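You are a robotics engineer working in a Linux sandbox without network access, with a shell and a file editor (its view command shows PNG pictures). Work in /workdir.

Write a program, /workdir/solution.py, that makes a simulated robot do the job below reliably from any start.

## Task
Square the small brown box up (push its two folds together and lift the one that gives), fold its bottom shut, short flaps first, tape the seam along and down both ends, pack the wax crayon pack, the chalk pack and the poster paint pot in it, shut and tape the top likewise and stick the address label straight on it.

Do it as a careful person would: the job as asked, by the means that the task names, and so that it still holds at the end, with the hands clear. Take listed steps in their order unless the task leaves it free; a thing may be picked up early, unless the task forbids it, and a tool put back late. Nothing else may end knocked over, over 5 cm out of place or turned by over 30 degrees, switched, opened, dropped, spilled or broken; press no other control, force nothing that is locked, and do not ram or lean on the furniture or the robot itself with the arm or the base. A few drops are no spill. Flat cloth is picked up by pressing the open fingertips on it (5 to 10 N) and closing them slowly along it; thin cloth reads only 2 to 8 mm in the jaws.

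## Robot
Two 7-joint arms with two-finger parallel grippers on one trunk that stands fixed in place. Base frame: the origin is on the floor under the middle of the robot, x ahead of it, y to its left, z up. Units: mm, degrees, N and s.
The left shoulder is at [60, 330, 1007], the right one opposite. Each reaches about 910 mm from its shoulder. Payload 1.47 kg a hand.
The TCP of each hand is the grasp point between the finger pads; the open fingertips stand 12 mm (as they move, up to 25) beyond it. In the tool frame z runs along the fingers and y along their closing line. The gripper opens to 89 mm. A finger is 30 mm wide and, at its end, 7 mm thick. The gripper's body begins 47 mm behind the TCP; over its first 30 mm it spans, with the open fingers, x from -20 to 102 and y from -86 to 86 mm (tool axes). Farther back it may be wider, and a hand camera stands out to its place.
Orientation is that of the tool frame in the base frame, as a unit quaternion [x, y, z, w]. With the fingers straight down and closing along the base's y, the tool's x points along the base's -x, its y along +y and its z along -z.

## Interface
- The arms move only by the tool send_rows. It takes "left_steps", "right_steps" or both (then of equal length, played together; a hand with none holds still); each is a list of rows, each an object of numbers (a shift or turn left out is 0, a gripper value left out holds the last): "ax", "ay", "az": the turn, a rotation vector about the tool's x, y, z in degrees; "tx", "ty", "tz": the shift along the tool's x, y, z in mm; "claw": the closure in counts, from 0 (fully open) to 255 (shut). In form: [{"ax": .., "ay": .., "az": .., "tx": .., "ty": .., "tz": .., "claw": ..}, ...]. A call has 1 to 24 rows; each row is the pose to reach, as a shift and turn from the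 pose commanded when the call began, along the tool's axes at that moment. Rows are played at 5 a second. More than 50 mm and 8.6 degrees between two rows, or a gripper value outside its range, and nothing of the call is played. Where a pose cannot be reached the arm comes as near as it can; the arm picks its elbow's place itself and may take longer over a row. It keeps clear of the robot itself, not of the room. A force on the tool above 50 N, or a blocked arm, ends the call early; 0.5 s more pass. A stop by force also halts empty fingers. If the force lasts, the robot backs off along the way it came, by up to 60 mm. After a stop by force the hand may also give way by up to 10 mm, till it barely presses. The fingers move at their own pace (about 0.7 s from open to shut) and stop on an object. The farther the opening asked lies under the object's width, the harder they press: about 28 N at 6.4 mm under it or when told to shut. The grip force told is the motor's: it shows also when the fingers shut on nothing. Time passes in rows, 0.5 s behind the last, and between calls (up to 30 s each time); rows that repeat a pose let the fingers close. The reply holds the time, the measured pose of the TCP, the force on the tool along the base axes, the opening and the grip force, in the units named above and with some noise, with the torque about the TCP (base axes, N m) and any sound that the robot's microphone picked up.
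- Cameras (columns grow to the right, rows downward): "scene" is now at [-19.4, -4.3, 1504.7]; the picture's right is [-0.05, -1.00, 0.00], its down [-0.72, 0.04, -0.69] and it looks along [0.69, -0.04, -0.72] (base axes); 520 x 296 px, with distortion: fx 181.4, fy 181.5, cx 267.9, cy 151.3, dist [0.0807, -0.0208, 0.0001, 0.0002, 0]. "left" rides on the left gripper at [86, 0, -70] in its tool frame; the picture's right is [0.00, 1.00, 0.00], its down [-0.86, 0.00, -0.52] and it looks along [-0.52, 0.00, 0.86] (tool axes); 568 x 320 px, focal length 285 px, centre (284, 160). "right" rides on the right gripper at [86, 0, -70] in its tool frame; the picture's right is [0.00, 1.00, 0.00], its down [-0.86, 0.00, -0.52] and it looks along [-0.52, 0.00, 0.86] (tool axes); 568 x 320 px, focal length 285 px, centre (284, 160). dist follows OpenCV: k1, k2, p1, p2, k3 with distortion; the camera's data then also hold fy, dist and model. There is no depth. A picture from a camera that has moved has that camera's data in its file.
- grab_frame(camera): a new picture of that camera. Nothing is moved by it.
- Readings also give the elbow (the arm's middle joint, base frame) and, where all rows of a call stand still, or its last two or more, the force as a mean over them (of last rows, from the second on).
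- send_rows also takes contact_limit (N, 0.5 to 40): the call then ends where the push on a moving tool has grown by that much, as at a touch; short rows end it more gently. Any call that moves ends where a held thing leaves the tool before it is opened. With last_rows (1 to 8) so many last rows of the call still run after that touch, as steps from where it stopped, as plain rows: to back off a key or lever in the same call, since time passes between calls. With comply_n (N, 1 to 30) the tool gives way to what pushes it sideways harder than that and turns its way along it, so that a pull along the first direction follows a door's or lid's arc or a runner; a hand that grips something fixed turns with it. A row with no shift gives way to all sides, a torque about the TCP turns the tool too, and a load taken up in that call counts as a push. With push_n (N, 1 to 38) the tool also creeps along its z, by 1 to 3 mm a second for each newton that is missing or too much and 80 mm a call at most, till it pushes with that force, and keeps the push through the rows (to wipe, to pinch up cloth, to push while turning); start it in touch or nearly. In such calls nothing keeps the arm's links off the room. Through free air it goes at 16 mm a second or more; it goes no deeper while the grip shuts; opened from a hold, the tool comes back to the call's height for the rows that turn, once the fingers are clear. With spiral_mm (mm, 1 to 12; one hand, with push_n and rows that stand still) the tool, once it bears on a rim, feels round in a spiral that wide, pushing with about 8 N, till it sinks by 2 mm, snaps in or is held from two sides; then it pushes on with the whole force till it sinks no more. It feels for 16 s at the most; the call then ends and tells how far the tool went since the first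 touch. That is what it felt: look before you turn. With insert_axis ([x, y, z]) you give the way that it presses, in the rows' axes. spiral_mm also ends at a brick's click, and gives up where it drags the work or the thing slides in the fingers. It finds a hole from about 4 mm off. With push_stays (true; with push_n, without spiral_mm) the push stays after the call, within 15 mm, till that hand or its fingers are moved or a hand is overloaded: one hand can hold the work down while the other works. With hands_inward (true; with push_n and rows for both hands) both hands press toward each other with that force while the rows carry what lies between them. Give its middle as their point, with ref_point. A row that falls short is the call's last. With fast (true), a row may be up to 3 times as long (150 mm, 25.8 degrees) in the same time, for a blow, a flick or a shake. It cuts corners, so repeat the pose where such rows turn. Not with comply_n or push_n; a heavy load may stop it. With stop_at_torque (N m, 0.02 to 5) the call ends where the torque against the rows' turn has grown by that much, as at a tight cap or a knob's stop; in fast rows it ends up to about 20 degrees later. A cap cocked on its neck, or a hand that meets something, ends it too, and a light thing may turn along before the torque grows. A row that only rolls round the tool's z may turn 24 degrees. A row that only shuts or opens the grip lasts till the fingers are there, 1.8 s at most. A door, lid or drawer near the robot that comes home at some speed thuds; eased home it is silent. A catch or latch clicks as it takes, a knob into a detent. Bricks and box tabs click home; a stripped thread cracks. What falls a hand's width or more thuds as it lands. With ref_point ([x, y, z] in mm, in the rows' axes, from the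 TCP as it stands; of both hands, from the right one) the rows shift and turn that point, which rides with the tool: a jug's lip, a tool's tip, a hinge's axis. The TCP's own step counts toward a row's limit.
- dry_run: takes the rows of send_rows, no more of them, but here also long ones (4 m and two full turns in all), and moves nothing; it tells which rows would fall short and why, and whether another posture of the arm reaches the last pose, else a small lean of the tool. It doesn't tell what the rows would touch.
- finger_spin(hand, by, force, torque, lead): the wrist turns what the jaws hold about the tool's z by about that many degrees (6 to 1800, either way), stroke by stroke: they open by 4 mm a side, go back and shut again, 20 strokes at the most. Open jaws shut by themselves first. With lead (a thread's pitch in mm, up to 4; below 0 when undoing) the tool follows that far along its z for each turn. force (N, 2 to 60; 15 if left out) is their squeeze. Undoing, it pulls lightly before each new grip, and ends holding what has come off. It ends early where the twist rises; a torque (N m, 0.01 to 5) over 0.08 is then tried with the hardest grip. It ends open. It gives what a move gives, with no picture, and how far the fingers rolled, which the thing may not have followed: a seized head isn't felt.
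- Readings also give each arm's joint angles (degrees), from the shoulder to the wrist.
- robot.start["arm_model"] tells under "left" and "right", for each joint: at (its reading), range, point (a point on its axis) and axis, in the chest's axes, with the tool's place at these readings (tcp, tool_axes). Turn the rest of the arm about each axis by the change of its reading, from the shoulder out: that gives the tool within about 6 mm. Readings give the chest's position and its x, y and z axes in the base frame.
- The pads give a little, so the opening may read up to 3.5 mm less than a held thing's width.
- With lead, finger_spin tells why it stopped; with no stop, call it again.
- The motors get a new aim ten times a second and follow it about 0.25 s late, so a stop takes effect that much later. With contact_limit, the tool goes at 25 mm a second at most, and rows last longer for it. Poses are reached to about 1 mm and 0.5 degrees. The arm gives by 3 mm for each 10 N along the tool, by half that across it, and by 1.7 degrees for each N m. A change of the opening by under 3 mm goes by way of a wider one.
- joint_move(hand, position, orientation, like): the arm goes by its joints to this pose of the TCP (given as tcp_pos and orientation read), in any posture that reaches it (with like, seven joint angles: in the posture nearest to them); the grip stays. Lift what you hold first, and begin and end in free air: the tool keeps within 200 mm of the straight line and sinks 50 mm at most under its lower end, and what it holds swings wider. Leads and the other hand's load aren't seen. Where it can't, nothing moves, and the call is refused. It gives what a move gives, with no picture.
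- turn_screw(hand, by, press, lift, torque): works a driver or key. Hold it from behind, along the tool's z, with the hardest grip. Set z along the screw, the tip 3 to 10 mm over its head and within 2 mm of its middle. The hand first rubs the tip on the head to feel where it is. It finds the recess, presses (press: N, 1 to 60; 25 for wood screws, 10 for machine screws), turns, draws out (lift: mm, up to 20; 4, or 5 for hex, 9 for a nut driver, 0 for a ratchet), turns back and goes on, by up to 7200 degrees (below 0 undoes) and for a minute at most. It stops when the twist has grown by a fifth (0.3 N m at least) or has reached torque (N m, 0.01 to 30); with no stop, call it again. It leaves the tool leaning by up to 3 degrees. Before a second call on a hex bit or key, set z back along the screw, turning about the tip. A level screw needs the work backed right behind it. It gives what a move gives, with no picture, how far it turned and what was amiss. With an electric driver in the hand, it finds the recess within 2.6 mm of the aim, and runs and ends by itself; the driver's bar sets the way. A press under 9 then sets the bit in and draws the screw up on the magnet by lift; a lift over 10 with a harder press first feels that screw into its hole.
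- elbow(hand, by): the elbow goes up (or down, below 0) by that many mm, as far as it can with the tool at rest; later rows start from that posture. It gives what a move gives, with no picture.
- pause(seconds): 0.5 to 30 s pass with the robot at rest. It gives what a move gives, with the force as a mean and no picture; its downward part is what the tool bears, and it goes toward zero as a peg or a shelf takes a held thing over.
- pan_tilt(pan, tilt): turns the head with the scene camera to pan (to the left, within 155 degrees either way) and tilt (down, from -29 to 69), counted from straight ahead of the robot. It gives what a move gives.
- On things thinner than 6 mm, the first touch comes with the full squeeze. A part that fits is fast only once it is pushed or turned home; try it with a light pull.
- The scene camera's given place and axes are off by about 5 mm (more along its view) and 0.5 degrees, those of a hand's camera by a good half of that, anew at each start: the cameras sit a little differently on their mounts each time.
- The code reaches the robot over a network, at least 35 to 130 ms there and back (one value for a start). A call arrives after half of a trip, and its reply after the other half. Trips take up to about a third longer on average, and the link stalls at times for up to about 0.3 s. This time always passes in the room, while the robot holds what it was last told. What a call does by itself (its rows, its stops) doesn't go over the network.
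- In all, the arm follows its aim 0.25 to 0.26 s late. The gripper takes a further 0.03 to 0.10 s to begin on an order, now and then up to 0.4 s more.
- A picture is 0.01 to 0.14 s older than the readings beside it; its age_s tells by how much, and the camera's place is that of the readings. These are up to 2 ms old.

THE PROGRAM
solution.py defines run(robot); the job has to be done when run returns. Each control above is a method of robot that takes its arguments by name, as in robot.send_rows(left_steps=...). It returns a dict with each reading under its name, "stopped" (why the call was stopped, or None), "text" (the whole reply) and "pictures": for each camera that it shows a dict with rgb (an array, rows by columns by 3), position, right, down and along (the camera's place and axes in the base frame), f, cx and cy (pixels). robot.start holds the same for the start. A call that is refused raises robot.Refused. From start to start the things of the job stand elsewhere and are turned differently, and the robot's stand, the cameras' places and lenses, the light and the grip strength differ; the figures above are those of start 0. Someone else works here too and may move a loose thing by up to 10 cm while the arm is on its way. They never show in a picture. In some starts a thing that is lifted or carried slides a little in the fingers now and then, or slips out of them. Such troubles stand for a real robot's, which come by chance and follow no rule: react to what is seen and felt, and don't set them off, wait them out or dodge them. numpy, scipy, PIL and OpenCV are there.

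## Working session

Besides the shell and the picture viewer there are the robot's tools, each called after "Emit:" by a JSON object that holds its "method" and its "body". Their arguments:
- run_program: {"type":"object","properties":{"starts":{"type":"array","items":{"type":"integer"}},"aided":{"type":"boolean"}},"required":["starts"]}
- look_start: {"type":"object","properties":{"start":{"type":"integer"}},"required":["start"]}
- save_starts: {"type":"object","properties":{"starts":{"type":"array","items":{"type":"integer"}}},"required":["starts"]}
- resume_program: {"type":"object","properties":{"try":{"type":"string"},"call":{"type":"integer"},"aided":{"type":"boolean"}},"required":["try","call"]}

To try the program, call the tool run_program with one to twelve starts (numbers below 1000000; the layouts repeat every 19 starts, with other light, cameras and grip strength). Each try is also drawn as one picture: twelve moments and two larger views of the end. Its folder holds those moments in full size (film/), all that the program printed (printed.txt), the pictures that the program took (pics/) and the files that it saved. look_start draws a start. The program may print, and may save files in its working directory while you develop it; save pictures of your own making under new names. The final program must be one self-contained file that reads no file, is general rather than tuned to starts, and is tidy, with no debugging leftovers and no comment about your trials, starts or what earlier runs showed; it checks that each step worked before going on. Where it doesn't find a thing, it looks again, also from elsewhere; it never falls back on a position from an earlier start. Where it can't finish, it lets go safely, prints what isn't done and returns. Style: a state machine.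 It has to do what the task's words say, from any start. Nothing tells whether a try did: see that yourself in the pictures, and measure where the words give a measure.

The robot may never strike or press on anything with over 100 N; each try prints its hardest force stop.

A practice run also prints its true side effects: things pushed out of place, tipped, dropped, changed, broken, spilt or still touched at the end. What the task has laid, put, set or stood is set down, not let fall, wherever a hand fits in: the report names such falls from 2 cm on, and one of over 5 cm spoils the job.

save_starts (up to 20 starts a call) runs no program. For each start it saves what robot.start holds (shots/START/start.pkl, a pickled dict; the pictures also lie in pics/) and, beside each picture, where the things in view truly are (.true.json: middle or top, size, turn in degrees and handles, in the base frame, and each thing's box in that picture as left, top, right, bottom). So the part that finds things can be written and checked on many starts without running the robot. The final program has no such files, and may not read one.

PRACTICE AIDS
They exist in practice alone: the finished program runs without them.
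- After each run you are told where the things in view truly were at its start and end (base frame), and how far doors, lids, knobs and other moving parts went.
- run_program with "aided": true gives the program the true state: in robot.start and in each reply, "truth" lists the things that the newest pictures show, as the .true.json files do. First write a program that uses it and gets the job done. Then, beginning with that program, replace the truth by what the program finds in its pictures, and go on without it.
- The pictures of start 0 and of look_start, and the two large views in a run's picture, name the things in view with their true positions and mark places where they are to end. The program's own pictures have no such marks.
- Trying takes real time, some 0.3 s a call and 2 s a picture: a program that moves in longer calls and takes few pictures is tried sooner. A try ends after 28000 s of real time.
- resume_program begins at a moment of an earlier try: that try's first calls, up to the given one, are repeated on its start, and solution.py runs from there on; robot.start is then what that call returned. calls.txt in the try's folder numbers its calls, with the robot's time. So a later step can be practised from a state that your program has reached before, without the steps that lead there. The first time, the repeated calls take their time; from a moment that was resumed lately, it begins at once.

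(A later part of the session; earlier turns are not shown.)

```bash
cd /workdir; tail -c +28800 src/d_job.py
```

```text
e fingers missed the {name}")
        arms.carrying.add(hand)
        load = self.outline(good, grasp)
        sidesteps = [0 * X] + [45 * heading(angle) for angle in range(90, 271, 45)]
        sidestep = max(sidesteps, key=lambda step: min(12, *(
            self.room(grasp.shifted(step + up * Z), good.size[1], name, load) for up in (10, 35, 60, 85))))
        arms.go(hand, [grasp.shifted(8 * Z), grasp.shifted(sidestep + 10 * Z),
                       within_reach(hand, grasp.shifted(sidestep + 80 * Z))], step=20)
        self.grasp = grasp
        return "pack" if hand == "right" else "pass_on"

    def pass_on(self):
        """The left hand sets its good down on a free spot that the right hand reaches."""
        arms, grasp = self.arms, self.grasp
        good = self.things[GOODS[len(self.packed)]]
        load, choices = self.outline(good, grasp), []
        facing = bearing(grasp.R[:, 1]) + 90
        for x, y, angle in itertools.product((50, 80, 110), range(-60, 161, 20), range(-90, 61, 30)):
            foot = np.array([self.eyes.mat_front + x, y, good.foot[2]])
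            R = turn(Z, angle - facing)
            pose = Pose(foot + R @ (grasp.p - good.foot), R @ grasp.R)
            if span("left", pose.backed(60)) < EASY_SPAN:
                room = self.room(pose, good.size[1] + 14, good.name, load)
                moved = replace(good, foot=foot, angle=good.angle + angle - facing)
                reach = span("right", Pose(foot + 140 * Z, upright(0)))
                choices.append((min(room, 25) - 0.3 * max(0, reach - 590) - 0.02 * abs(angle), room, pose, moved))
        choices.sort(key=lambda choice: -choice[0])
        spot = next(((pose, moved) for _, room, pose, moved in choices
                     if room > 8 and any(room > 10 for room, _ in self.grasps(moved, "right")[:1])), None)
        need(spot, f"there is no free spot for the {good.name}")
        pose, moved = spot
        self.turn_hand("left", within_reach("left", pose.shifted(100 * Z)), 885)
        arms.go("left", pose.shifted(12 * Z), step=25)
        need(arms.go("left", pose.shifted(-12 * Z), touch=3), f"the {good.name} did not come to rest")
        arms.grip("left", good.size[1] + 14)
        self.things[good.name] = moved
        arms.go("left", arms.pose("left").backed(70), step=25)
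        return "fetch"

    def pack(self):
        """Set the good down in the box: the packs on each other, the pot beside them."""
        arms, box = self.arms, self.box
        good = self.things[GOODS[len(self.packed)]]
        held = self.grasp.p[2] - good.foot[2]
        if good.name == POT:
            R, base, way = upright(box.angle + 60), 0, [(-40, 150), (-47, 60), (-47, 0)]
        else:
            R, way = upright(box.angle - 60), [(-5, 150), (-5, 63), (8, 28), (20, -2)]
            base = sum(SIZES[name][2] for name in self.packed)
        poses = [Pose(box.point(along, 0, up), R) for along, up in way]
        rest = poses[-1].at_height(box.foot[2] + FLOOR + base + held)
        self.turn_hand("right", poses[0], 985)
        arms.go("right", poses[0].shifted(-20 * Z), step=20)
        need(arms.go("right", poses[1:] + [rest.shifted(-10 * Z)], touch=4), f"the {good.name} found no rest")
        need(arms.pose("right").p[2] < rest.p[2] + 10, f"the {good.name} did not go down into the box")
        arms.grip("right", good.size[1] + 5)
        self.packed.append(self.things.pop(good.name).name)
        arms.shift("right", (good.size[2] - held + 32) * Z, step=15)
        arms.grip("right", 20)
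        arms.go("right", poses[::-1], step=25)
        self.turn_hand("right", self.box_view("right"), 985)
        self.observe_box("right")
        return "fetch" if len(self.packed) < len(GOODS) else "fold_short_flaps"

    # ---- the label

    @staticmethod
    def edgewise(point, angle, dip):
        """Fingers one over the other, pointing along the heading and dipped."""
        return Pose(point, frame(heading(angle) * cos(dip) - Z * sin(dip), heading(angle + 90)))

    def take_label(self):
        """Pinch the label's overhanging end and lift it off the feeder."""
        arms, label = self.arms, self.things[LABEL]
        self.go_home("left")
        arms.go("left", view_from_above("left", label.foot, 260, label.angle), gently=True)
        label = self.eyes.thing(self.look("left"), label)
        self.go_home("left")
        end = label.foot - 82 * heading(label.angle)

        def near(back, up, dip):
            return self.edgewise(end - back * heading(label.angle) + up * Z, label.angle, dip)

        arms.swing("left", self.edgewise(np.array([620.0, 170.0, 980.0]), 0, 0), LABEL_POSTURE)
        arms.go("left", [near(70, 150, 0), near(60, 55, 0), near(31, 17, 15)], 20)
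        need(not arms.go("left", near(8, 4, 15), touch=8), "the fingers met the feeder")
        arms.grip("left", 0)
        arms.go("left", near(16, 55, 15), step=10)
        arms.go("left", near(60, 190, 0), step=15)
        return "stick_label"

    def stick_label(self):
        """Lay the label along one long flap, from its free end on, and press it down."""
        arms = self.arms
        box = self.observe_box("right")
        way = [self.edgewise(box.point(along, 39, up), box.angle - 90, dip) for along, up, dip in
               ((60, 140, 0), (60, 100, 0), (68, 70, 5), (78, 45, 12), (86, 25, 20), (88, 20, 25))]
        arms.move(left=way[0], right=looking(box.point(0, -200, 130), box.point(0, 39, 30), box.angle - 180),
                  step=20, gently=True)
        self.look("right")
        arms.go("left", way[1:], step=6)

        def press(along):
            pose = fingertips_at(box.point(along, 38), upright(box.angle - 180), 70)
            arms.go("right", pose.shifted(45 * Z), 70)
            arms.go("right", pose.shifted(4 * Z), step=15)
            arms.press("right", 12, rows=6)

        press(-20)
        arms.go("left", way[-1].shifted(4 * Z), 10)
        arms.go("left", way[-1].shifted(4 * Z + 60 * box.along), step=5)
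        arms.go("left", way[-1].shifted(60 * Z + 120 * box.along), step=20)
        for along in (35, -38):
            arms.shift("right", 25 * Z, step=20)
            press(along)
        arms.shift("right", 60 * Z, step=20)
        self.observe_box("right")
        self.go_home("right")
        return None


def run(robot):
    job = Job(Arms(robot), Eyes())
    job.run()
```

```bash
cd /workdir; cat dev/harness.py dev/build.py dev/kin.py dev/mock.py dev/lg.sh dev/load.py; ls runs | tail -12; ls runs/043_start0 | head -40
```

```text
# ================================================================ DEV HARNESS
import pickle, sys, traceback, time
from numpy import array
np.set_printoptions(precision=1, suppress=True, linewidth=200)
LOG = open("log.txt", "w")
class Dev: calls = CALL0; looks = 0; state = ""; job = None; truth = {}
def log(*a): print(*a, file=LOG, flush=True)
def ints(v): return " ".join("%.0f" % a for a in v)
def where():
    f = sys._getframe()
    while f and not (f.f_code.co_name == Dev.state and "self" in f.f_locals): f = f.f_back
    return f.f_lineno if f else 0
def brief(T):
    o = []
    t = T.get("small brown box")
    if t: o.append(f"box[{ints(t['centre'])}] y{t['yaw']:.0f} t{t['tilt']}")
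    for n, t in sorted(T.items()):
        if "now" in t and ("flap" in n and abs(t["now"]) > (0.5 if Dev.state == "turn_over" else 2.5) and not (Dev.state in ("take_gun", "tape", "lay_gun", "check_tape", "turn_over") and abs(t["now"] - 90) < 1.5) or n.endswith("right wall")): o.append("".join(w[0] for w in n.split()[3:5]) + "=%.0f" % t["now"])
    return " ".join(o)
def things_of(r):
    t = r.get("truth") or []
    if isinstance(t, dict): t = t.get("things", t)
    return {a["name"]: a for a in t}
_call = Arms.call
def call(self, control, **kw):
    try: r = _call(self, control, **kw)
    except Trouble as e: log("REFUSED", e); raise
    Dev.calls += 1
    if control == "grab_frame": return r
    hs = [h for h in HANDS if h + "_steps" in kw or kw.get("hand") == h]
    extra = [l[:200] for l in r["text"].split("\n") if "heard" in l or "out of reach" in l]
    if r["stopped"]: extra.append("TOUCH" if "as much as" in r["stopped"] else "STOP " + r["stopped"][:120])
    log(Dev.calls, "L%d" % where(), "t%.0f" % r["clock"], *[f"|{h[0]} {ints(self.pose(h).p)} F {ints(self.force(h))} w{self.opening(h):.0f} J {ints(r[h + '_joint angles'])}" for h in hs],
        *[f"|({h[0]} F {ints(self.force(h))})" for h in HANDS if h not in hs and norm(self.force(h)) > 2.5], "|", brief(things_of(r)), *extra)
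    if Dev.state == "tape" and Dev.job.gun_grasp: log("      roller s%.1f h%.1f" % Dev.job.roller_place(), "F %.1f %.1f" % (self.force("right") @ Dev.job.box.along, self.force("right")[2]))
    if PEEK[0] == Dev.state and Dev.calls >= int(PEEK[2]):
        for h in PEEK[1].split(","):
            cv2.imwrite("p%03d_%s.png" % (Dev.calls, h), _call(self, "grab_frame", camera=h)["pictures"][h]["rgb"][:, :, ::-1]); Dev.calls += 1
    return r
Arms.call = call
def keep(arms, hand):
    r = arms.call("grab_frame", camera=hand); p = r["pictures"][hand]; T = things_of(r)
    name = "v%03d_%s_%s" % (Dev.calls, Dev.state, hand[0])
    cv2.imwrite(name + ".png", p["rgb"][:, :, ::-1])
    job = Dev.job
    pickle.dump(dict(cam={k: v for k, v in p.items() if k != "rgb"}, hand=hand, truth=T, line=where(), memory=memory(job),
                     readings={k: v for k, v in arms.readings.items() if k.startswith(HANDS)}), open(name + ".pkl", "wb"))
    log(Dev.calls, "LOOK", name, brief(T))
    return p, T
def memory(job):
    with np.printoptions(precision=4, floatmode="maxprec", threshold=10**6):
        return repr(dict(job={k: v for k, v in job.__dict__.items() if k not in ("arms", "eyes")},
                         eyes={k: v for k, v in job.eyes.__dict__.items() if k in getattr(job.eyes, "KEEP", ())}, carrying=job.arms.carrying))
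class TruthEyes:
    KEEP = ("mat_front",)
    mat_front = 510.0
    def picture(self, arms, hand):
        p, T = keep(arms, hand); return T
    def merged(self, pics):
        T = {}
        for p in pics: T.update(p)
        return T
    def mat_middle(self, pics):
        return at_height(self.tube(pics, None).middle, 732)
    def base(self, T):
        return T
    def tube(self, pics, prior):
        T = self.merged(pics); t = T["small brown box"]
        th = [T[n]["now"] for n in ("small brown box right wall", "small brown box left wall") if n in T]
        return Tube(at_height(np.array(t["centre"]) - 112 * heading(t["yaw"]), 732), t["yaw"] + 90, th[0] if th else 180 - T['small brown box back wall']['now'] if 'small brown box back wall' in T else prior.opened if prior else 2.0)
    def gun(self, pics, prior):
        t = self.merged(pics).get("red tape gun")
        if t is None: return prior
        return Gun(at_height(np.array(t["centre"]) + turn(Z, t["yaw"]) @ [143.5, -50, 0], 759), t["yaw"])
    def thing(self, pics, prior):
        t = self.merged(pics).get(prior.name)
        if t is None: return prior
        return Thing(prior.name, at_height(t["centre"], 805 if prior.name == LABEL else 730), wrap(t["yaw"] + 90, 180), SIZES[prior.name])
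    def survey(self, pics):
        return self.tube(pics, None), self.gun(pics, None), {n: self.thing(pics, Thing(n, None, 0, 0)) for n in SIZES}
    def box(self, pics, prior):
        T = self.merged(pics)
        if "small brown box" not in T: log("   NO BOX IN TRUTH"); return prior
        t = T["small brown box"]; a = t["yaw"] + 90; pre = "small brown box "
        th = [T[pre + n]["now"] for n in ("right wall", "left wall") if pre + n in T] + [180 - T[pre + n]["now"] for n in ("back wall",) if pre + n in T]
        s = 1 if prior.bottom_up else -1
        shear = s * (th[0] - 90) if th else prior.shear
        names = dict(near="left", far="right", left="back" if s > 0 else "front", right="front" if s > 0 else "back")
        flaps = {k: T.get(pre + v + (" bottom flap" if s > 0 else " top flap"), {"now": prior.flaps[k]})["now"] for k, v in names.items()}
        box = Box(at_height(np.array(t["centre"]) + s * HALF_WIDTH * heading(a + shear), 732), a, prior.bottom_up, shear, flaps)
        log("   box", ints(box.foot), a, shear, flaps, "tilt", t["tilt"])
        need(abs(t["tilt"] - 90) < 6 and t["centre"][2] > 700, "the box does not stand")
        return box
def run(robot):
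    job = Dev.job = Job(Arms(robot), TruthEyes() if TRUTH else Eyes())
    state = "survey"
    if MEMORY:
        m = eval(MEMORY[1]); job.__dict__.update(m["job"]); job.eyes.__dict__.update(m["eyes"]); job.arms.carrying = m["carrying"]; state = MEMORY[0]
    try:
        while state and not (state == STOP[0] and STOP[1] <= 1):
            if state == STOP[0]: STOP[1] -= 1
            Dev.state = state; log("=====", state, Dev.calls)
            open("mem_%03d_%s.txt" % (Dev.calls, state), "w").write(memory(job))
            state = getattr(job, state)()
        print("END", state, Dev.calls)
    except Exception as e:
        tb = traceback.extract_tb(sys.exc_info()[2]); log(traceback.format_exc())
        print("FAIL", Dev.state, "call", Dev.calls, [f.lineno for f in tb if f.name == Dev.state], repr(e)[:200])
        for h in HANDS: keep(job.arms, h)
"""build.py [--truth] [--stop state[:n]] [--resume mem_file] [--final]"""
import sys,glob,re,os
a=sys.argv[1:]; opt=lambda k,d=None: a[a.index(k)+1] if k in a else d
src=''.join(open(f).read() for f in sorted(glob.glob('/workdir/src/[a-d]_*.py')))
if '--final' not in a:
    st=opt('--stop','none').split(':'); mem=None; call=0
    if opt('--resume'):
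        m=re.match(r'mem_(\d+)_(\w+)\.txt',os.path.basename(opt('--resume'))); call=int(m.group(1)); mem=(opt('--state',m.group(2)),open(opt('--resume')).read())
    src+=f"\nTRUTH={'--truth' in a}; STOP={[st[0],int(st[1]) if len(st)>1 else 1]}; CALL0={call}; PEEK={opt('--peek','').split(':')}; MEMORY={mem!r}\n"+open('/workdir/dev/harness.py').read()+(open(opt('--extra')).read() if opt('--extra') else '')
open('/workdir/solution.py','w').write(src); compile(src,'solution.py','exec'); print('built',src.count('\n'),'lines')
import numpy as np, pickle
from scipy.spatial.transform import Rotation as Rot
def rodr(a,t):
    K=np.array([[0,-a[2],a[1]],[a[2],0,-a[0]],[-a[1],a[0],0]]); return np.eye(3)+np.sin(t)*K+(1-np.cos(t))*K@K
class Kin:
    def __init__(s,m,chest=(0,0,1007.)):
        s.at=np.array(m['at']); s.rng=np.array(m['range']); s.pt=np.array(m['point'])+chest; s.ax=np.array(m['axis']); s.ax/=np.linalg.norm(s.ax,axis=1)[:,None]
        s.tcp=np.array(m['tcp'])+chest; s.R=np.array(m['tool_axes']).T
    def fk(s,q,full=False):
        R=np.eye(3); t=np.zeros(3); P=[];A=[]
        for i in range(7):
            P.append(R@s.pt[i]+t); A.append(R@s.ax[i])
            Ri=rodr(s.ax[i],np.radians(q[i]-s.at[i])); t=t+R@(s.pt[i]-Ri@s.pt[i]); R=R@Ri
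        p=R@s.tcp+t
        if full: return p,R@s.R,np.array(P),np.array(A)
        return p,R@s.R
    def ik(s,p,R,q,it=60):
        q=np.array(q,float)
        for k in range(it):
            p1,R1,P,A=s.fk(q,True)
            e=np.r_[p-p1,200*Rot.from_matrix(R@R1.T).as_rotvec()]
            if np.linalg.norm(e)<.3: break
            J=np.vstack([np.cross(A,p1-P).T,200*A.T])
            free=np.ones(7,bool)
            for _ in range(2):
                Jf=J*free; dq=np.degrees(Jf.T@np.linalg.solve(Jf@Jf.T+100*np.eye(6),e)); dq*=min(1,20/np.abs(dq).max())
                free&=~(((q+dq)<s.rng[:,0]+2)|((q+dq)>s.rng[:,1]-2))
            q=np.clip(q+dq,s.rng[:,0]+2,s.rng[:,1]-2)
        return q,np.linalg.norm(e)
def load(i=16):
    st=pickle.load(open(f'/workdir/shots/{i}/start.pkl','rb'))
    return {h:Kin(st['arm_model'][h]) for h in('left','right')}
if __name__=='__main__':
    np.set_printoptions(precision=1,suppress=True,linewidth=150)
    K=load()
    for h,k in K.items():
        p,R,P,A=k.fk(np.zeros(7),True); print(h,p,R,P,A,sep='\n')
    print(K['right'].fk([78.3, -34.5, -44.4, 119.7, -23.4, 86.7, -139.2]))
import sys,glob,pickle,numpy as np
sys.path.insert(0,'/workdir/dev')
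from scipy.spatial.transform import Rotation as Rot
from scipy.spatial import cKDTree
from kin import Kin
import tab
src=''.join(open(f).read() for f in sorted(glob.glob('/workdir/src/[a-d]_*.py')))
import types; M=types.ModuleType('sol'); sys.modules['sol']=M; exec(compile(src,'sol','exec'),M.__dict__)
M.need=lambda c,m:None
class S: state=''; job=None; notes={}
def line():
    f=sys._getframe()
    while f and f.f_code.co_name!=S.state: f=f.f_back
    return f.f_lineno if f else 0
def note(kind,val,bad,extra=''):
    if bad:
        k=(S.state,kind); 
        if k not in S.notes or bad>S.notes[k][0]: S.notes[k]=(bad,round(val),line(),extra)
class Mock:
    class Refused(Exception): pass
    def __init__(s,i):
        s.start=pickle.load(open(f'/workdir/shots/{i}/start.pkl','rb')); s.K={h:Kin(s.start['arm_model'][h]) for h in M.HANDS}
        s.q={h:np.array(s.start[h+'_joint angles']) for h in M.HANDS}; s.w=dict(left=89.,right=89.)
        s.P={h:M.Pose(np.array(s.start[h+'_tcp_pos']),Rot.from_quat(s.start[h+'_orientation']).as_matrix()) for h in M.HANDS}; s.t=0; s.n=0
    def reply(s):
        r=dict(stopped=None,text='',clock=s.t); s.n+=1
        for h in M.HANDS: r.update({h+'_tcp_pos':s.P[h].p,h+'_orientation':Rot.from_matrix(s.P[h].R).as_quat(),h+'_gripper_width':s.w[h],h+'_contact_force':np.zeros(3)})
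        return r
    def check(s,hs):
        pts={h:M.hand_points(round(s.w[h]))@s.P[h].R.T+s.P[h].p for h in M.HANDS}
        d=cKDTree(pts['left']).query(pts['right'])[0].min(); note('hands',d,max(0,22-d))
        for h in hs:
            sp=M.span(h,s.P[h]); note(h[0]+' span',sp,max(0,sp-632,150-sp))
            q,e=s.K[h].ik(*s.P[h],s.q[h],8); 
            if e<1:
                q2=q+np.clip(.15*(np.array([0,0,0,0,0,0,0])),-1,1)
            s.q[h]=q; note(h[0]+' ik',e,max(0,e-2),q.round().astype(int).tolist())
            if S.job.gun and S.state!='survey':
                for t in S.job.obstacles():
                    if t.name=='box' or (t.name in('gun','tape roll') and 'gun' in S.state) or (S.state in('fetch','pass_on','pack') and t.name==M.GOODS[min(2,len(S.job.packed))]) or (t.name==M.LABEL and 'label' in S.state): continue
                    d=t.distance(pts[h]); note(h[0]+' '+t.name,d,max(0,10-d))
            on=pts[h][pts[h][:,0]>490]
            if len(on) and S.state not in('square_up',): z=on[:,2].min()-730; note(h[0]+' table',z,max(0,-z))
    def send_rows(s,left_steps=None,right_steps=None,**kw):
        st={h:v for h,v in zip(M.HANDS,(left_steps,right_steps)) if v}; P0=dict(s.P); n=len(next(iter(st.values()))); assert n<=24
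        for i in range(n):
            for h,rows in st.items():
                r=rows[i]; new=M.Pose(P0[h].p+P0[h].R@[r['tx'],r['ty'],r['tz']],P0[h].R@Rot.from_rotvec([r['ax'],r['ay'],r['az']],degrees=True).as_matrix())
                assert M.norm(new.p-s.P[h].p)<50 and M.norm(new.turn_to(s.P[h]))<8.6,(S.state,line())
                s.t+=max(.2,M.norm(new.p-s.P[h].p)/25*('contact_limit' in kw))/len(st); s.P[h]=new
                if 'claw' in r: s.w[h]=89*(1-r['claw']/255)
            s.check(st)
        s.t+=.6; return s.reply()
    def joint_move(s,hand,position,orientation,like):
        s.P[hand]=M.Pose(np.array(position),Rot.from_quat(orientation).as_matrix()); s.q[hand],e=s.K[hand].ik(*s.P[hand],like,300); s.t+=4; s.check([hand]); return s.reply()
    def pause(s,seconds): return s.reply()
class E:
    mat_front=510.
    def __init__(s,i):
        s.T=tab.truth(i)
        if i==16: s.T={**tab.truth(10),**s.T}
    def picture(s,arms,hand): s.n=getattr(s,'n',0)+1
    def mat_middle(s,p): return s.survey(0)[0].middle
    def survey(s,p):
        T=s.T; t=T['small brown box']; g=T['red tape gun']
        return (M.Tube(M.at_height(np.array(t['centre'])-112*M.heading(t['yaw']),732),t['yaw']+90),M.Gun(M.at_height(np.array(g['centre'])+M.turn(M.Z,g['yaw'])@[143.5,-50,0],759),g['yaw']),
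          {n:M.Thing(n,M.at_height(T[n]['centre'],805 if n==M.LABEL else 730),M.wrap(T[n]['yaw']+90,180),M.SIZES[n]) for n in M.SIZES})
    tube=gun=thing=box=lambda s,p,prior:prior
for i in map(int,sys.argv[1:]):
    r=Mock(i); S.notes={}; job=S.job=M.Job(M.Arms(r),E(i)); state='survey'; seq=[]
    while state:
        S.state=state; seq.append(state)
        try: state=getattr(job,state)()
        except Exception as e:
            import traceback; print(traceback.format_exc()[-600:]); break
    print('==',i,'t',round(r.t),'calls',r.n,'pics',job.eyes.n,'relays',seq.count('pass_on'),'tilt',round(np.degrees(np.arcsin(job.gun_grasp.R[0,2]))) if job.gun_grasp else None)
    for k,v in S.notes.items(): print('  ',*k,*v[1:])
#!/bin/bash
# lg.sh run from to [J]: compact log
if [ -z "$4" ]; then F='s/ J( -?[0-9]+){7}//g'; else F='s/zzzz//'; fi
awk -v a=$2 -v b=$3 '($1+0>=a && $1+0<=b) || (/^=====/ && $3+0>=a && $3+0<=b)' /workdir/runs/$1/log.txt | sed -E "$F" | sed -E 's/ -0 / 0 /g' | sed -E "s/ L[0-9]+ t/ t/; s/box\[/[/; s/ t90//; s/ \| / /" | cut -c1-${W:-230}
import sys,glob,types
sys.path.insert(0,'/workdir/dev')
src=''.join(open(f).read() for f in sorted(glob.glob('/workdir/src/[a-d]_*.py')))
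M=types.ModuleType('sol'); sys.modules['sol']=M; exec(compile(src,'sol','exec'),M.__dict__)
globals().update({k:v for k,v in M.__dict__.items() if not k.startswith('__')})
np.set_printoptions(precision=1,suppress=True,linewidth=170)
038_start4
038_start7
038_start9
039_start0
040_start0
041_start0
041_start9
042_start0
042_start9
043_start0
043_start1
043_start9
calls.txt
film
film.png
log.txt
mem_000_survey.txt
mem_017_square_up.txt
mem_037_stand_up.txt
mem_053_fold_short_flaps.txt
mem_065_fold_long_flaps.txt
mem_083_take_gun.txt
mem_094_tape.txt
mem_120_lay_gun.txt
mem_127_check_tape.txt
mem_130_turn_over.txt
mem_154_spread_flaps.txt
mem_164_fetch.txt
mem_173_pack.txt
mem_184_fetch.txt
mem_191_pass_on.txt
mem_196_fetch.txt
mem_205_pack.txt
mem_216_fetch.txt
mem_223_pass_on.txt
mem_228_fetch.txt
mem_237_pack.txt
mem_250_fold_short_flaps.txt
mem_262_fold_long_flaps.txt
mem_280_take_gun.txt
mem_291_tape.txt
pics
printed.txt
solution.py
v004_survey_r.pkl
v004_survey_r.png
v005_survey_l.pkl
v005_survey_l.png
v007_survey_r.pkl
v007_survey_r.png
v010_survey_r.pkl
v010_survey_r.png
```

```bash
cd /workdir; W=200 dev/lg.sh 043_start0 150 310 J
```

```text
150 t363 |r 693 -186 957 F 0 -0 0 w24 J -14 38 43 77 -35 71 66 [674 -172 784] y-34 ft=-1 lt=12 rw=92
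151 t365 |l 432 60 1001 F 0 0 1 w12 J -98 -26 134 163 5 -90 18 [674 -172 784] y-34 ft=-1 lt=12 rw=92
152 t369 |l 470 360 1050 F 1 0 0 w12 J -3 -13 -1 117 0 76 -4 [674 -172 784] y-34 ft=-1 lt=12 rw=92
153 t374 |r 561 -329 1048 F 0 0 0 w89 J -32 5 34 98 -3 77 126 [674 -172 784] y-34 ft=-1 lt=12 rw=92
154 LOOK v154_turn_over_r [674 -172 784] y-34 ft=-1 lt=12 rw=92
===== spread_flaps 154
155 t377 |r 616 -225 968 F 1 0 -0 w20 J -27 25 47 92 -19 71 57 [674 -172 784] y-34 bb=90 fb=90 lb=90 lt=12 rw=92
156 t384 |r 618 -226 812 F 0 -0 0 w20 J -24 36 40 103 -29 52 63 [674 -172 784] y-34 bb=90 fb=90 lb=90 lt=12 rb=90 rw=92
157 t385 |r 617 -226 808 F -1 0 -1 w55 J -23 36 40 103 -29 51 64 [674 -172 784] y-34 bb=90 fb=90 lb=90 lt=12 rb=90 rw=92
158 t387 |r 617 -226 804 F -1 0 2 w66 J -23 37 39 103 -30 50 64 [674 -172 784] y-34 bb=90 bt=-8 fb=90 ft=-9 lb=90 lt=12 rb=90 rw=92
159 t388 |r 616 -226 798 F -2 -1 5 w77 J -23 37 39 104 -30 50 64 [673 -172 784] y-34 bb=90 bt=-18 fb=90 ft=-19 lb=90 lt=12 rb=90 rw=92
160 t389 |r 615 -226 792 F -2 -1 5 w86 J -23 38 38 104 -30 49 64 [673 -172 784] y-34 bb=90 bt=-25 fb=90 ft=-27 lb=90 lt=12 rb=90 rw=92
161 t391 |r 615 -226 790 F -1 0 1 w20 J -22 38 38 104 -30 49 64 [672 -173 784] y-33 bb=90 bt=-9 fb=90 ft=-10 lb=90 lt=12 rb=90 rw=92
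162 t393 |r 616 -224 978 F 1 0 0 w20 J -26 24 46 91 -18 72 56 [672 -173 784] y-33 bb=90 bt=-9 fb=90 ft=-10 lb=90 lt=12 rw=92
163 t398 |r 566 -329 1046 F 0 0 1 w89 J -32 6 33 98 -3 77 126 [672 -173 784] y-33 bb=90 bt=-9 ft=-10 lb=90 lt=12 rb=90 rw=92
164 LOOK v164_spread_flaps_r [672 -173 784] y-33 bb=90 bt=-9 ft=-10 lb=90 lt=12 rb=90 rw=92
===== fetch 164
165 t399 |l 470 360 1050 F -1 0 0 w12 J -3 -13 -1 117 0 76 -4 [672 -173 784] y-33 bb=90 bt=-9 ft=-10 lb=90 lt=12 rb=90 rw=92
166 t400 |r 566 -329 1045 F 0 -1 -1 w89 J -32 6 34 98 -3 77 126 [672 -173 784] y-33 bb=90 bt=-9 ft=-10 lb=90 lt=12 rb=90 rw=92
167 t406 |r 598 -34 979 F 0 1 -1 w89 J -4 38 50 74 -29 81 61 [672 -173 784] y-33 bb=90 bt=-9 fb=90 ft=-10 lb=90 lt=12
168 t408 |r 602 17 872 F 1 0 1 w89 J 2 50 49 74 -37 72 50 [672 -173 784] y-33 bb=90 bt=-9 fb=90 ft=-10 lb=90 lt=12 rb=90
169 LOOK v169_fetch_r [672 -173 784] y-33 bb=90 bt=-9 fb=90 ft=-10 lb=90 lt=12
170 t410 |r 604 15 810 F 0 1 0 w77 J 2 54 45 78 -40 64 52 [672 -173 784] y-33 bb=90 bt=-9 fb=90 ft=-10 lb=90 lt=12
171 t412 |r 603 16 764 F 0 0 0 w77 J 3 58 44 78 -43 61 53 [672 -173 784] y-33 bb=90 bt=-9 fb=90 ft=-10 lb=90 lt=12
172 t415 |r 603 16 765 F -2 -1 2 w56 J 3 58 44 78 -43 61 54 [672 -173 784] y-33 bb=90 bt=-9 fb=90 ft=-10 lb=90 lt=12
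173 t417 |r 602 16 839 F 0 -1 -1 w56 J 2 51 47 78 -38 67 51 [672 -173 784] y-33 bb=90 bt=-9 fb=90 ft=-10 lb=90 lt=12
===== pack 173
174 t421 |r 633 -238 988 F 1 0 -0 w56 J -32 31 55 85 -26 77 28 [672 -173 784] y-33 bb=90 bt=-9 fb=90 ft=-10 lb=90 lt=12
175 t423 |r 632 -238 968 F 1 0 -0 w56 J -33 32 56 88 -27 75 29 [672 -173 784] y-33 bb=90 bt=-9 fb=90 ft=-10 lb=90 lt=12
176 t432 |r 610 -224 774 F 0 -1 0 w56 J -28 43 45 104 -39 50 39 [672 -173 784] y-33 bb=90 bt=-9 fb=90 ft=-10 lb=90 lt=12 TOUCH
177 t432 |r 610 -224 774 F 0 0 -1 w60 J -28 43 45 104 -39 50 39 [672 -173 784] y-33 bb=90 bt=-9 fb=90 ft=-10 lb=90 lt=12
178 t434 |r 610 -224 794 F 0 0 -1 w60 J -29 40 46 104 -37 52 38 [672 -173 784] y-33 bb=90 bt=-9 fb=90 ft=-10 lb=90 lt=12
179 t435 |r 610 -224 794 F 1 -1 1 w20 J -29 40 46 104 -37 52 38 [672 -173 784] y-33 bb=90 bt=-9 fb=90 ft=-10 lb=90 lt=12
180 t437 |r 632 -239 986 F 1 0 -1 w20 J -31 30 53 86 -24 76 27 [672 -173 784] y-33 bb=90 bt=-9 fb=90 ft=-10 lb=90 lt=12
181 t443 |r 569 -327 1043 F 0 0 0 w20 J -34 7 37 97 -4 77 119 [672 -173 784] y-33 bb=90 bt=-9 fb=90 ft=-10 lb=90 lt=12
182 t444 |r 565 -332 1047 F 0 0 -0 w20 J -34 6 36 98 -3 77 125 [672 -173 784] y-33 bb=90 bt=-9 fb=90 ft=-10 lb=90 lt=12
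183 t446 |r 565 -332 1048 F 1 0 0 w89 J -34 6 36 98 -3 77 125 [672 -173 784] y-33 bb=90 bt=-9 fb=90 ft=-10 lb=90 lt=12
184 LOOK v184_pack_r [672 -173 784] y-33 bb=90 bt=-9 ft=-10 lb=90 lt=12 rb=90 rw=92
===== fetch 184
185 t447 |l 470 360 1050 F 0 0 0 w89 J -3 -13 -1 117 0 76 -4 [672 -173 784] y-33 bb=90 bt=-9 ft=-10 lb=90 lt=12 rb=90 rw=92
186 t451 |l 628 155 874 F 0 -1 0 w89 J 10 29 9 94 -5 58 0 [672 -173 784] y-33 bb=90 bt=-9 ft=-10 lb=90 lt=12 rw=92
187 LOOK v187_fetch_l [672 -173 784] y-33 bb=90 bt=-9 ft=-10 lb=90 lt=12 rw=92
188 t452 |l 627 157 808 F 0 0 0 w70 J 10 34 8 96 -6 50 1 [672 -173 784] y-33 bb=90 bt=-9 ft=-10 lb=90 lt=12 rw=92
189 t455 |l 625 154 765 F 0 0 0 w70 J 11 39 8 98 -6 44 1 [672 -173 784] y-33 bb=90 bt=-9 ft=-10 lb=90 lt=12 rw=92
190 t456 |l 625 154 765 F 0 0 0 w48 J 11 39 8 98 -6 44 1 [672 -173 784] y-33 bb=90 bt=-9 ft=-10 lb=90 lt=12 rw=92
191 t458 |l 627 154 843 F 0 1 -2 w48 J 10 31 8 96 -5 53 1 [672 -173 784] y-33 bb=90 bt=-9 ft=-10 lb=90 lt=12 rw=92
===== pass_on 191
192 t461 |l 560 21 865 F 1 0 -2 w48 J 24 29 9 96 -5 56 34 [672 -173 784] y-33 bt=-9 fb=90 ft=-10 lb=90 lt=12 rw=92
193 t463 |l 560 19 774 F 1 0 -1 w48 J 26 37 7 99 -7 45 36 [672 -173 784] y-33 bb=90 bt=-9 fb=90 ft=-10 lb=90 lt=12
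194 t464 |l 560 19 774 F 0 -1 0 w48 J 26 37 7 99 -7 45 36 [672 -173 784] y-33 bb=90 bt=-9 fb=90 ft=-10 lb=90 lt=12 TOUCH
195 t465 |l 560 19 774 F -1 0 0 w63 J 26 37 7 99 -7 45 36 [672 -173 784] y-33 bb=90 bt=-9 fb=90 ft=-10 lb=90 lt=12
196 t466 |l 559 21 844 F 0 0 0 w63 J 25 30 8 97 -6 53 35 [672 -173 784] y-33 bt=-9 fb=90 ft=-10 lb=90 lt=12 rw=92
===== fetch 196
197 t471 |l 469 359 1051 F 0 0 0 w63 J 4 -14 -7 118 -2 76 -2 [672 -173 784] y-33 bb=90 bt=-9 ft=-10 lb=90 lt=12 rb=90 rw=92
198 t472 |r 566 -332 1048 F 0 0 0 w89 J -34 6 36 98 -3 77 125 [672 -173 784] y-33 bb=90 bt=-9 ft=-10 lb=90 lt=12 rb=90 rw=92
199 t477 |r 584 -1 979 F 1 0 0 w89 J 0 39 50 73 -29 81 56 [672 -173 784] y-33 bb=90 bt=-9 fb=90 ft=-10 lb=90 lt=12
200 t480 |r 585 20 874 F 1 0 0 w89 J 0 47 50 80 -37 70 53 [672 -173 784] y-33 bb=90 bt=-9 fb=90 ft=-10 lb=90 lt=12 rb=90
201 LOOK v201_fetch_r [672 -173 784] y-33 bb=90 fb=90 ft=-10 lb=90 lt=12
202 t481 |r 584 20 810 F 0 0 0 w70 J 1 51 46 83 -39 62 55 [672 -173 784] y-33 bb=90 fb=90 ft=-10 lb=90 lt=12
203 t483 |r 586 19 763 F -1 0 0 w70 J 2 56 44 83 -43 59 56 [672 -173 784] y-33 bb=90 fb=90 ft=-10 lb=90 lt=12
204 t485 |r 586 19 763 F 0 0 1 w48 J 2 56 44 83 -43 59 57 [672 -173 784] y-33 bb=90 fb=90 ft=-10 lb=90 lt=12
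205 t487 |r 585 18 844 F 0 -1 -1 w48 J 0 49 49 82 -38 67 54 [672 -173 784] y-33 bb=90 fb=90 ft=-10 lb=90 lt=12
===== pack 205
206 t491 |r 632 -237 987 F 0 -0 -2 w48 J -32 31 55 85 -26 77 28 [672 -173 784] y-33 bb=90 fb=90 ft=-10 lb=90 lt=12
207 t492 |r 632 -238 968 F 0 0 -0 w48 J -32 31 54 88 -26 74 28 [672 -173 784] y-33 bb=90 fb=90 ft=-10 lb=90 lt=12
208 t500 |r 613 -224 794 F 0 0 -1 w48 J -29 41 47 104 -38 52 38 [672 -173 784] y-33 bb=90 fb=90 ft=-10 lb=90 lt=12 TOUCH
209 t501 |r 613 -224 794 F 0 0 -0 w53 J -29 41 47 104 -38 52 38 [672 -173 784] y-33 bb=90 fb=90 ft=-10 lb=90 lt=12
210 t503 |r 612 -224 828 F -1 0 0 w53 J -31 38 49 103 -34 55 36 [672 -173 784] y-33 bb=90 fb=90 ft=-10 lb=90 lt=12
211 t504 |r 612 -224 828 F 0 -1 0 w20 J -31 38 49 103 -34 55 36 [672 -173 784] y-33 bb=90 fb=90 ft=-10 lb=90 lt=12
212 t506 |r 631 -238 986 F 0 -1 0 w20 J -32 30 54 86 -25 76 28 [672 -173 784] y-33 bb=90 fb=90 ft=-10 lb=90 lt=12
213 t512 |r 570 -327 1044 F 0 -0 0 w20 J -35 8 38 97 -5 77 119 [672 -173 784] y-33 bb=90 fb=90 ft=-10 lb=90 lt=12
214 t513 |r 566 -332 1048 F 0 -0 0 w20 J -35 6 37 98 -4 77 126 [672 -173 784] y-33 bb=90 fb=90 ft=-10 lb=90 lt=12
215 t514 |r 565 -331 1047 F 0 0 1 w89 J -35 6 37 98 -4 78 126 [672 -173 784] y-33 bb=90 fb=90 ft=-10 lb=90 lt=12
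216 LOOK v216_pack_r [672 -173 784] y-33 bb=90 bt=-9 ft=-10 lb=90 lt=12 rb=90 rw=92
===== fetch 216
217 t516 |l 469 359 1051 F 0 -0 0 w89 J 4 -14 -8 118 -2 76 -3 [672 -173 784] y-33 bb=90 bt=-9 ft=-10 lb=90 lt=12 rb=90 rw=92
218 t520 |l 732 218 894 F 0 -0 0 w89 J 10 48 -1 58 1 74 -6 [672 -173 784] y-33 bb=90 bt=-9 ft=-10 lb=90 lt=12 rw=92
219 LOOK v219_fetch_l [672 -173 784] y-33 bb=90 bt=-9 ft=-10 lb=90 lt=12 rw=92
220 t522 |l 742 215 829 F 0 1 0 w70 J 10 55 -1 57 0 69 -6 [672 -173 784] y-33 bb=90 bt=-9 ft=-10 lb=90 lt=12 rw=92
221 t524 |l 743 217 784 F 0 0 1 w70 J 10 58 -1 60 1 62 -6 [672 -173 784] y-33 bb=90 bt=-9 ft=-10 lb=90 lt=12 rw=92
222 t526 |l 742 217 783 F 0 -1 0 w48 J 10 57 -1 60 1 62 -6 [672 -173 784] y-33 bb=90 bt=-9 ft=-10 lb=90 lt=12 rw=92
223 t528 |l 738 216 862 F 1 0 -1 w48 J 10 52 -1 57 0 71 -5 [672 -173 784] y-33 bb=90 bt=-9 ft=-10 lb=90 lt=12 rw=92
===== pass_on 223
224 t532 |l 558 21 885 F 1 1 -2 w48 J 31 27 1 95 -1 59 32 [672 -173 784] y-33 bt=-9 fb=90 ft=-10 lb=90 lt=12 rw=92
225 t534 |l 560 21 796 F -1 0 0 w48 J 31 34 1 99 -1 47 32 [672 -173 784] y-33 bb=90 bt=-9 fb=90 ft=-10 lb=90 lt=12
226 t535 |l 561 20 784 F 0 0 1 w48 J 31 36 1 99 -1 46 32 [672 -173 784] y-33 bb=90 bt=-9 fb=90 ft=-10 lb=90 lt=12 TOUCH
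227 t536 |l 560 20 785 F 0 0 0 w61 J 31 36 1 99 -1 45 32 [672 -173 784] y-33 bb=90 bt=-9 fb=90 ft=-10 lb=90 lt=12
228 t537 |l 559 20 855 F 1 1 1 w61 J 31 29 1 97 -1 54 32 [672 -173 784] y-33 bt=-9 fb=90 ft=-10 lb=90 lt=12 rw=92
===== fetch 228
229 t543 |l 470 359 1050 F 0 0 0 w61 J 11 -14 -13 117 -3 76 -1 [672 -173 784] y-33 bb=90 bt=-9 ft=-10 lb=90 lt=12 rb=90 rw=92
230 t544 |r 565 -330 1047 F 0 1 0 w89 J -35 6 37 98 -4 78 126 [672 -173 784] y-33 bb=90 bt=-9 ft=-10 lb=90 lt=12 rb=90 rw=92
231 t549 |r 563 -106 980 F 0 0 -0 w89 J -19 23 52 95 -19 72 62 [672 -173 784] y-33 bb=90 bt=-9 fb=90 ft=-10 lb=90 lt=12 rw=92
232 t552 |r 561 19 894 F 0 0 -0 w89 J -4 44 55 85 -37 70 26 [672 -173 784] y-33 bb=90 bt=-9 fb=90 ft=-10 lb=90 lt=12
233 LOOK v233_fetch_r [672 -173 784] y-33 bb=90 fb=90 ft=-10 lb=90 lt=12
234 t554 |r 560 21 830 F 0 0 1 w70 J -3 48 52 89 -41 63 29 [672 -173 784] y-33 bb=90 fb=90 ft=-10 lb=90 lt=12
235 t556 |r 561 19 782 F 0 1 -1 w70 J -2 52 48 90 -44 58 30 [672 -173 784] y-33 bb=90 fb=90 ft=-10 lb=90 lt=12
236 t558 |r 562 19 783 F 0 -1 3 w48 J -2 52 48 89 -43 59 29 [672 -173 784] y-33 bb=90 fb=90 ft=-10 lb=90 lt=12
237 t560 |r 562 18 864 F 0 0 -2 w48 J -4 46 54 87 -39 67 27 [672 -173 784] y-33 bb=90 fb=90 ft=-10 lb=90 lt=12
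===== pack 237
238 t565 |r 659 -254 988 F -1 0 -2 w48 J -36 47 72 76 -44 87 -86 [672 -173 784] y-33 bb=90 fb=90 ft=-10 lb=90 lt=12
239 t566 |r 661 -256 986 F 0 1 0 w48 J -36 47 72 75 -44 87 -86 [672 -173 784] y-33 bb=90 fb=90 ft=-10 lb=90 lt=12
240 t567 |r 661 -256 967 F 0 1 0 w48 J -37 48 71 78 -45 85 -86 [672 -173 784] y-33 bb=90 fb=90 ft=-10 lb=90 lt=12
241 t575 |r 668 -261 792 F 0 0 0 w48 J -37 60 62 88 -56 67 -80 [672 -173 784] y-33 bb=90 fb=90 ft=-10 lb=90 lt=12 TOUCH
242 t576 |r 668 -261 792 F 0 0 0 w53 J -37 60 62 88 -56 67 -80 [672 -173 784] y-33 bb=90 fb=90 ft=-10 lb=90 lt=12
243 t578 |r 668 -262 825 F 0 -1 1 w53 J -37 57 63 88 -53 69 -82 [672 -173 784] y-33 bb=90 fb=90 ft=-10 lb=90 lt=12
244 t579 |r 668 -262 825 F -1 0 -1 w20 J -37 57 63 88 -53 69 -82 [672 -173 784] y-33 bb=90 fb=90 ft=-10 lb=90 lt=12
245 t581 |r 661 -257 986 F 0 -1 0 w20 J -36 46 71 76 -43 86 -87 [672 -173 784] y-33 bb=90 fb=90 ft=-10 lb=90 lt=12
246 t586 |r 614 -295 1016 F -1 0 -0 w20 J -43 25 59 89 -22 78 17 [672 -173 784] y-33 bb=90 fb=90 ft=-10 lb=90 lt=12
247 t592 |r 569 -329 1045 F 0 -1 0 w20 J -40 7 43 97 -5 77 116 [672 -173 784] y-33 bb=90 fb=90 ft=-10 lb=90 lt=12
248 t594 |r 566 -332 1048 F 0 1 0 w20 J -39 6 42 98 -4 77 126 [672 -173 784] y-33 bb=90 fb=90 ft=-10 lb=90 lt=12
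249 t594 |r 566 -332 1047 F -1 -1 0 w89 J -39 7 41 98 -4 78 126 [672 -173 784] y-33 bb=90 fb=90 ft=-10 lb=90 lt=12
250 LOOK v250_pack_r [672 -173 784] y-33 bb=90 bt=-9 ft=-10 lb=90 lt=12 rb=90 rw=92
===== fold_short_flaps 250
251 t599 |l 445 -118 965 F 0 0 0 w88 J -59 -46 109 141 7 -40 42 |r 566 -332 1047 F 0 -1 -1 w88 J -39 7 41 98 -4 77 126 [672 -173 784] y-33 bb=90 bt=-9 fb=90 ft=-10 lb=90 lt=12 rw=92
252 LOOK v252_fold_short_flaps_l [672 -173 784] y-33 bb=90 bt=-9 fb=90 ft=-10 lb=90 lt=12 rw=92
253 LOOK v253_fold_short_flaps_r [672 -173 784] y-33 bb=90 bt=-9 fb=90 ft=-10 lb=90 lt=12 rw=92
254 t602 |l 458 -149 919 F 0 -0 1 w0 J -68 -43 116 133 -1 -30 44 |r 740 -305 964 F 0 -1 0 w0 J -16 44 34 62 -29 75 139 [672 -173 784] y-33 bb=90 bt=-9 ft=-10 lb=90 lt=12 rb=90 rw=92
255 t604 |l 490 -170 899 F 0 -1 0 w0 J -78 -48 123 124 -3 -29 46 |r 744 -301 906 F -1 -1 0 w0 J -17 46 35 68 -32 68 142 [672 -173 784] y-33 bt=-9 fb=90 ft=-10 lb=90 lt=12 rb=90 rw=92
256 t610 |l 549 -209 853 F -1 -1 4 w0 J -92 -59 130 106 -4 -28 50 |r 673 -259 860 F 0 -0 4 w0 J -22 41 39 86 -27 63 145 [664 -169 784] y-33 bb=90 bt=-9 ft=-10 lb=90 lt=95 rb=90 rt=87 rw=92
257 t611 |l 567 -180 852 F 0 -2 3 w0 J -96 -58 131 108 -7 -31 49 |r 651 -292 859 F 1 1 3 w0 J -28 36 39 94 -25 59 142 [664 -169 784] y-33 bb=90 bt=-9 ft=-10 lb=90 lt=96 rb=90 rt=88 rw=92
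258 t614 |r 608 -267 845 F 2 0 3 w88 J -30 30 42 107 -25 53 146 |(l F -1 -1 3) [663 -169 784] y-34 bb=90 bt=-9 ft=-10 lb=90 lt=97 rb=90 rt=90 rw=92
259 t615 |l 522 -149 896 F -1 0 0 w0 J -85 -46 125 123 -8 -32 46 |(r F 1 -2 5) [663 -169 784] y-34 bb=90 bt=-9 fb=90 ft=-10 lt=90 rb=90 rt=90 rw=92
260 t617 |r 607 -266 838 F 0 0 4 w89 J -29 30 41 107 -25 52 146 [663 -169 784] y-34 bb=90 bt=-9 fb=90 ft=-10 lt=95 rb=90 rt=97 rw=92
261 t618 |l 444 -116 964 F 0 0 -0 w89 J -59 -46 109 142 8 -41 42 |(r F 0 0 4) [663 -169 784] y-34 bb=90 bt=-9 fb=90 ft=-10 lb=90 lt=95 rb=90 rt=97 rw=92
262 LOOK v262_fold_short_flaps_l [663 -169 784] y-34 bb=90 bt=-9 fb=90 ft=-10 lb=90 lt=95 rb=90 rt=97 rw=92
===== fold_long_flaps 262
263 t620 |l 532 -66 916 F 0 0 0 w44 J -92 -46 123 134 -11 -56 53 |(r F -1 -1 6) [663 -169 784] y-34 bb=90 bt=-9 fb=90 ft=-10 lb=90 lt=95 rb=90 rt=97 rw=92
264 t621 |l 588 -106 890 F -2 0 0 w44 J -102 -55 128 117 -12 -51 57 |(r F 0 0 5) [663 -169 784] y-34 bb=90 bt=-9 fb=90 ft=-10 lb=90 lt=95 rb=90 rt=97 rw=92
265 t622 |l 587 -106 891 F -1 -1 0 w3 J -101 -55 128 117 -12 -51 57 |(r F 0 -1 4) [664 -169 784] y-34 bb=90 bt=-9 fb=90 ft=-10 lb=90 lt=95 rb=90 rt=97 rw=92
266 t626 |l 553 -160 850 F 0 2 1 w3 J -66 -105 98 112 4 -14 26 |(r F 0 -1 4) [665 -169 784] y-34 bb=90 bt=-9 ft=74 lb=90 lt=95 rb=90 rt=97 rw=92
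267 t628 |r 603 -275 946 F 1 -1 1 w89 J -34 21 46 101 -16 65 140 |(l F 1 1 3) [665 -171 785] y-34 bb=90 bt=-9 fb=90 ft=74 lb=90 lt=90 rt=89 rw=92
268 t631 |r 568 -302 969 F 0 0 0 w44 J -57 17 66 107 -16 67 49 |(l F 0 2 3) [665 -171 785] y-34 bb=90 bt=-9 fb=90 ft=74 lb=90 lt=90 rb=90 rt=89
269 t632 |r 569 -303 914 F -1 0 0 w44 J -54 21 63 112 -22 60 53 [665 -171 785] y-34 bb=90 bt=-9 fb=90 ft=74 lb=90 lt=90 rt=89 rw=92
270 t637 |r 618 -233 882 F 0 0 6 w44 J -34 34 53 100 -31 62 64 |(l F 1 3 3) [666 -168 784] y-34 bb=90 bt=66 fb=90 ft=74 lb=90 lt=90 rt=89 rw=92
271 t638 |l 554 -160 854 F 0 2 4 w10 J -66 -105 98 112 4 -14 26 |(r F 0 0 6) [666 -168 784] y-34 bb=90 bt=66 fb=90 ft=70 lb=90 lt=89 rt=89 rw=92
272 t641 |l 495 -145 857 F 0 1 1 w10 J -56 -100 109 119 43 -14 -12 |(r F -1 1 7) [665 -166 784] y-33 bb=90 bt=66 fb=90 ft=69 lb=90 lt=89 rt=89 rw=92
273 t642 |r 619 -229 868 F -2 0 8 w45 J -34 36 53 100 -33 60 66 [665 -166 784] y-33 bb=90 bt=82 fb=90 ft=80 lb=90 lt=90 rt=89 rw=92
274 t644 |r 620 -229 866 F -1 1 8 w45 J -34 36 53 100 -33 60 66 [665 -166 784] y-33 bb=90 bt=85 fb=90 ft=82 lb=90 lt=90 rt=90 rw=92
275 t648 |l 534 -173 888 F 0 0 0 w50 J -105 -37 154 114 19 -21 6 |(r F -2 1 10) [665 -166 784] y-33 bb=90 bt=87 fb=90 ft=84 lb=90 lt=90 rt=90 rw=92
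276 t649 |l 533 -175 866 F 0 0 1 w50 J -106 -40 155 114 18 -23 8 |(r F -3 1 8) [665 -166 784] y-33 bb=90 bt=89 fb=90 ft=86 lb=90 lt=90 rt=90 rw=92
277 t652 |l 533 -175 861 F -8 8 20 w51 J -107 -42 156 114 18 -26 9 |(r F -2 -1 9) [665 -166 784] y-33 bb=90 bt=90 fb=90 ft=90 lb=90 lt=90 rt=90 rw=92
278 t654 |r 618 -230 912 F 0 -1 1 w43 J -34 32 55 97 -29 65 63 |(l F -6 5 19) [666 -167 784] y-33 bb=90 bt=90 fb=90 ft=90 lb=90 lt=90 rt=90 rw=92
279 t658 |r 553 -326 1048 F 0 0 -1 w89 J -44 4 46 101 -3 77 127 |(l F -6 4 19) [666 -167 784] y-33 bb=90 bt=90 fb=90 ft=90 lb=90 lt=90 rb=90 rt=90
280 LOOK v280_fold_long_flaps_r [666 -167 784] y-33 bb=90 bt=90 fb=90 ft=90 lb=90 lt=90 rb=90 rt=90
===== take_gun 280
281 t664 |r 654 -537 997 F 0 -1 0 w89 J -67 23 53 100 -18 45 6 |(l F -4 3 19) [666 -167 784] y-33
282 t666 |r 687 -566 974 F 0 0 1 w89 J -71 35 58 98 -23 35 -17 |(l F -4 4 19) [666 -167 784] y-33
283 LOOK v283_take_gun_r [666 -167 784] y-33
284 t668 |r 675 -564 870 F 0 -1 1 w89 J -45 50 40 70 -31 71 -12 |(l F -4 4 19) [666 -167 784] y-33
285 LOOK v285_take_gun_r [666 -167 784] y-33
286 t669 |r 679 -564 814 F 0 0 -1 w44 J -45 55 39 71 -34 66 -10 |(l F -4 3 18) [666 -167 784] y-33
287 t672 |r 678 -564 760 F 0 -1 -1 w44 J -44 59 36 72 -36 60 -9 |(l F -3 4 19) [666 -167 784] y-33
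288 t673 |r 678 -565 760 F 0 -0 0 w22 J -44 59 36 72 -36 60 -9 |(l F -4 3 19) [666 -167 784] y-33
289 t675 |r 678 -563 785 F 0 0 -5 w22 J -45 58 38 69 -32 65 -13 |(l F -4 4 20) [666 -167 784] y-33
290 t676 |r 679 -565 829 F 0 0 -3 w22 J -46 62 42 56 -23 79 -20 |(l F -4 4 19) [666 -167 784] y-33
291 t680 |r 600 -450 1040 F 0 0 -4 w22 J -89 50 75 98 24 69 -10 |(l F -3 3 18) [666 -167 784] y-33
===== tape 291
292 t686 |r 762 -322 1048 F 0 0 -4 w22 J -60 56 66 90 58 45 56 |(l F -3 3 19) [666 -167 784] y-33
293 t688 |r 806 -350 942 F 0 0 -5 w22 J -48 69 54 72 54 52 74 |(l F -3 3 20) [666 -167 784] y-33
294 t690 |r 791 -342 944 F 0 0 -4 w22 J -52 68 57 79 55 49 71 |(l F -4 3 19) [666 -167 784] y-33 TOUCH
295 t696 |r 760 -320 1024 F 0 1 -3 w22 J -59 56 64 90 60 46 67 |(l F -3 4 18) [666 -167 784] y-33
296 t697 |r 744 -310 1028 F 0 0 -4 w22 J -62 54 66 95 62 44 61 |(l F -4 3 19) [666 -167 784] y-33
297 t698 |r 743 -310 1022 F 0 0 -2 w22 J -62 55 66 96 62 44 61 |(l F -3 3 19) [666 -167 784] y-33 heard: rip TOUCH
298 t702 |r 663 -257 1022 F 1 0 2 w22 J -75 48 77 117 75 39 48 |(l F -5 4 19) [666 -167 784] y-33 heard: rip, rip, rip
299 t704 |l 533 -175 869 F 0 0 0 w53 J -106 -40 154 114 17 -23 9 [666 -167 784] y-33 STOP stopped in row 2 (left hand): the held thing left the tool; the commanded pose is now the measured one
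300 t705 |l 535 -176 891 F 0 -1 -1 w50 J -104 -38 153 114 17 -22 9 |(r F 0 -0 -3) [666 -167 784] y-33
301 t709 |l 588 -107 904 F 0 0 0 w0 J -131 -62 126 59 -90 -66 176 |(r F -1 0 -4) [666 -167 784] y-33 left hand out of reach, approached as far as the arm can: row 9 (row 9: joint 7 at its end (1 is at
302 LOOK v302_tape_l [666 -167 784] y-33
303 LOOK v303_tape_r [666 -167 784] y-33
```

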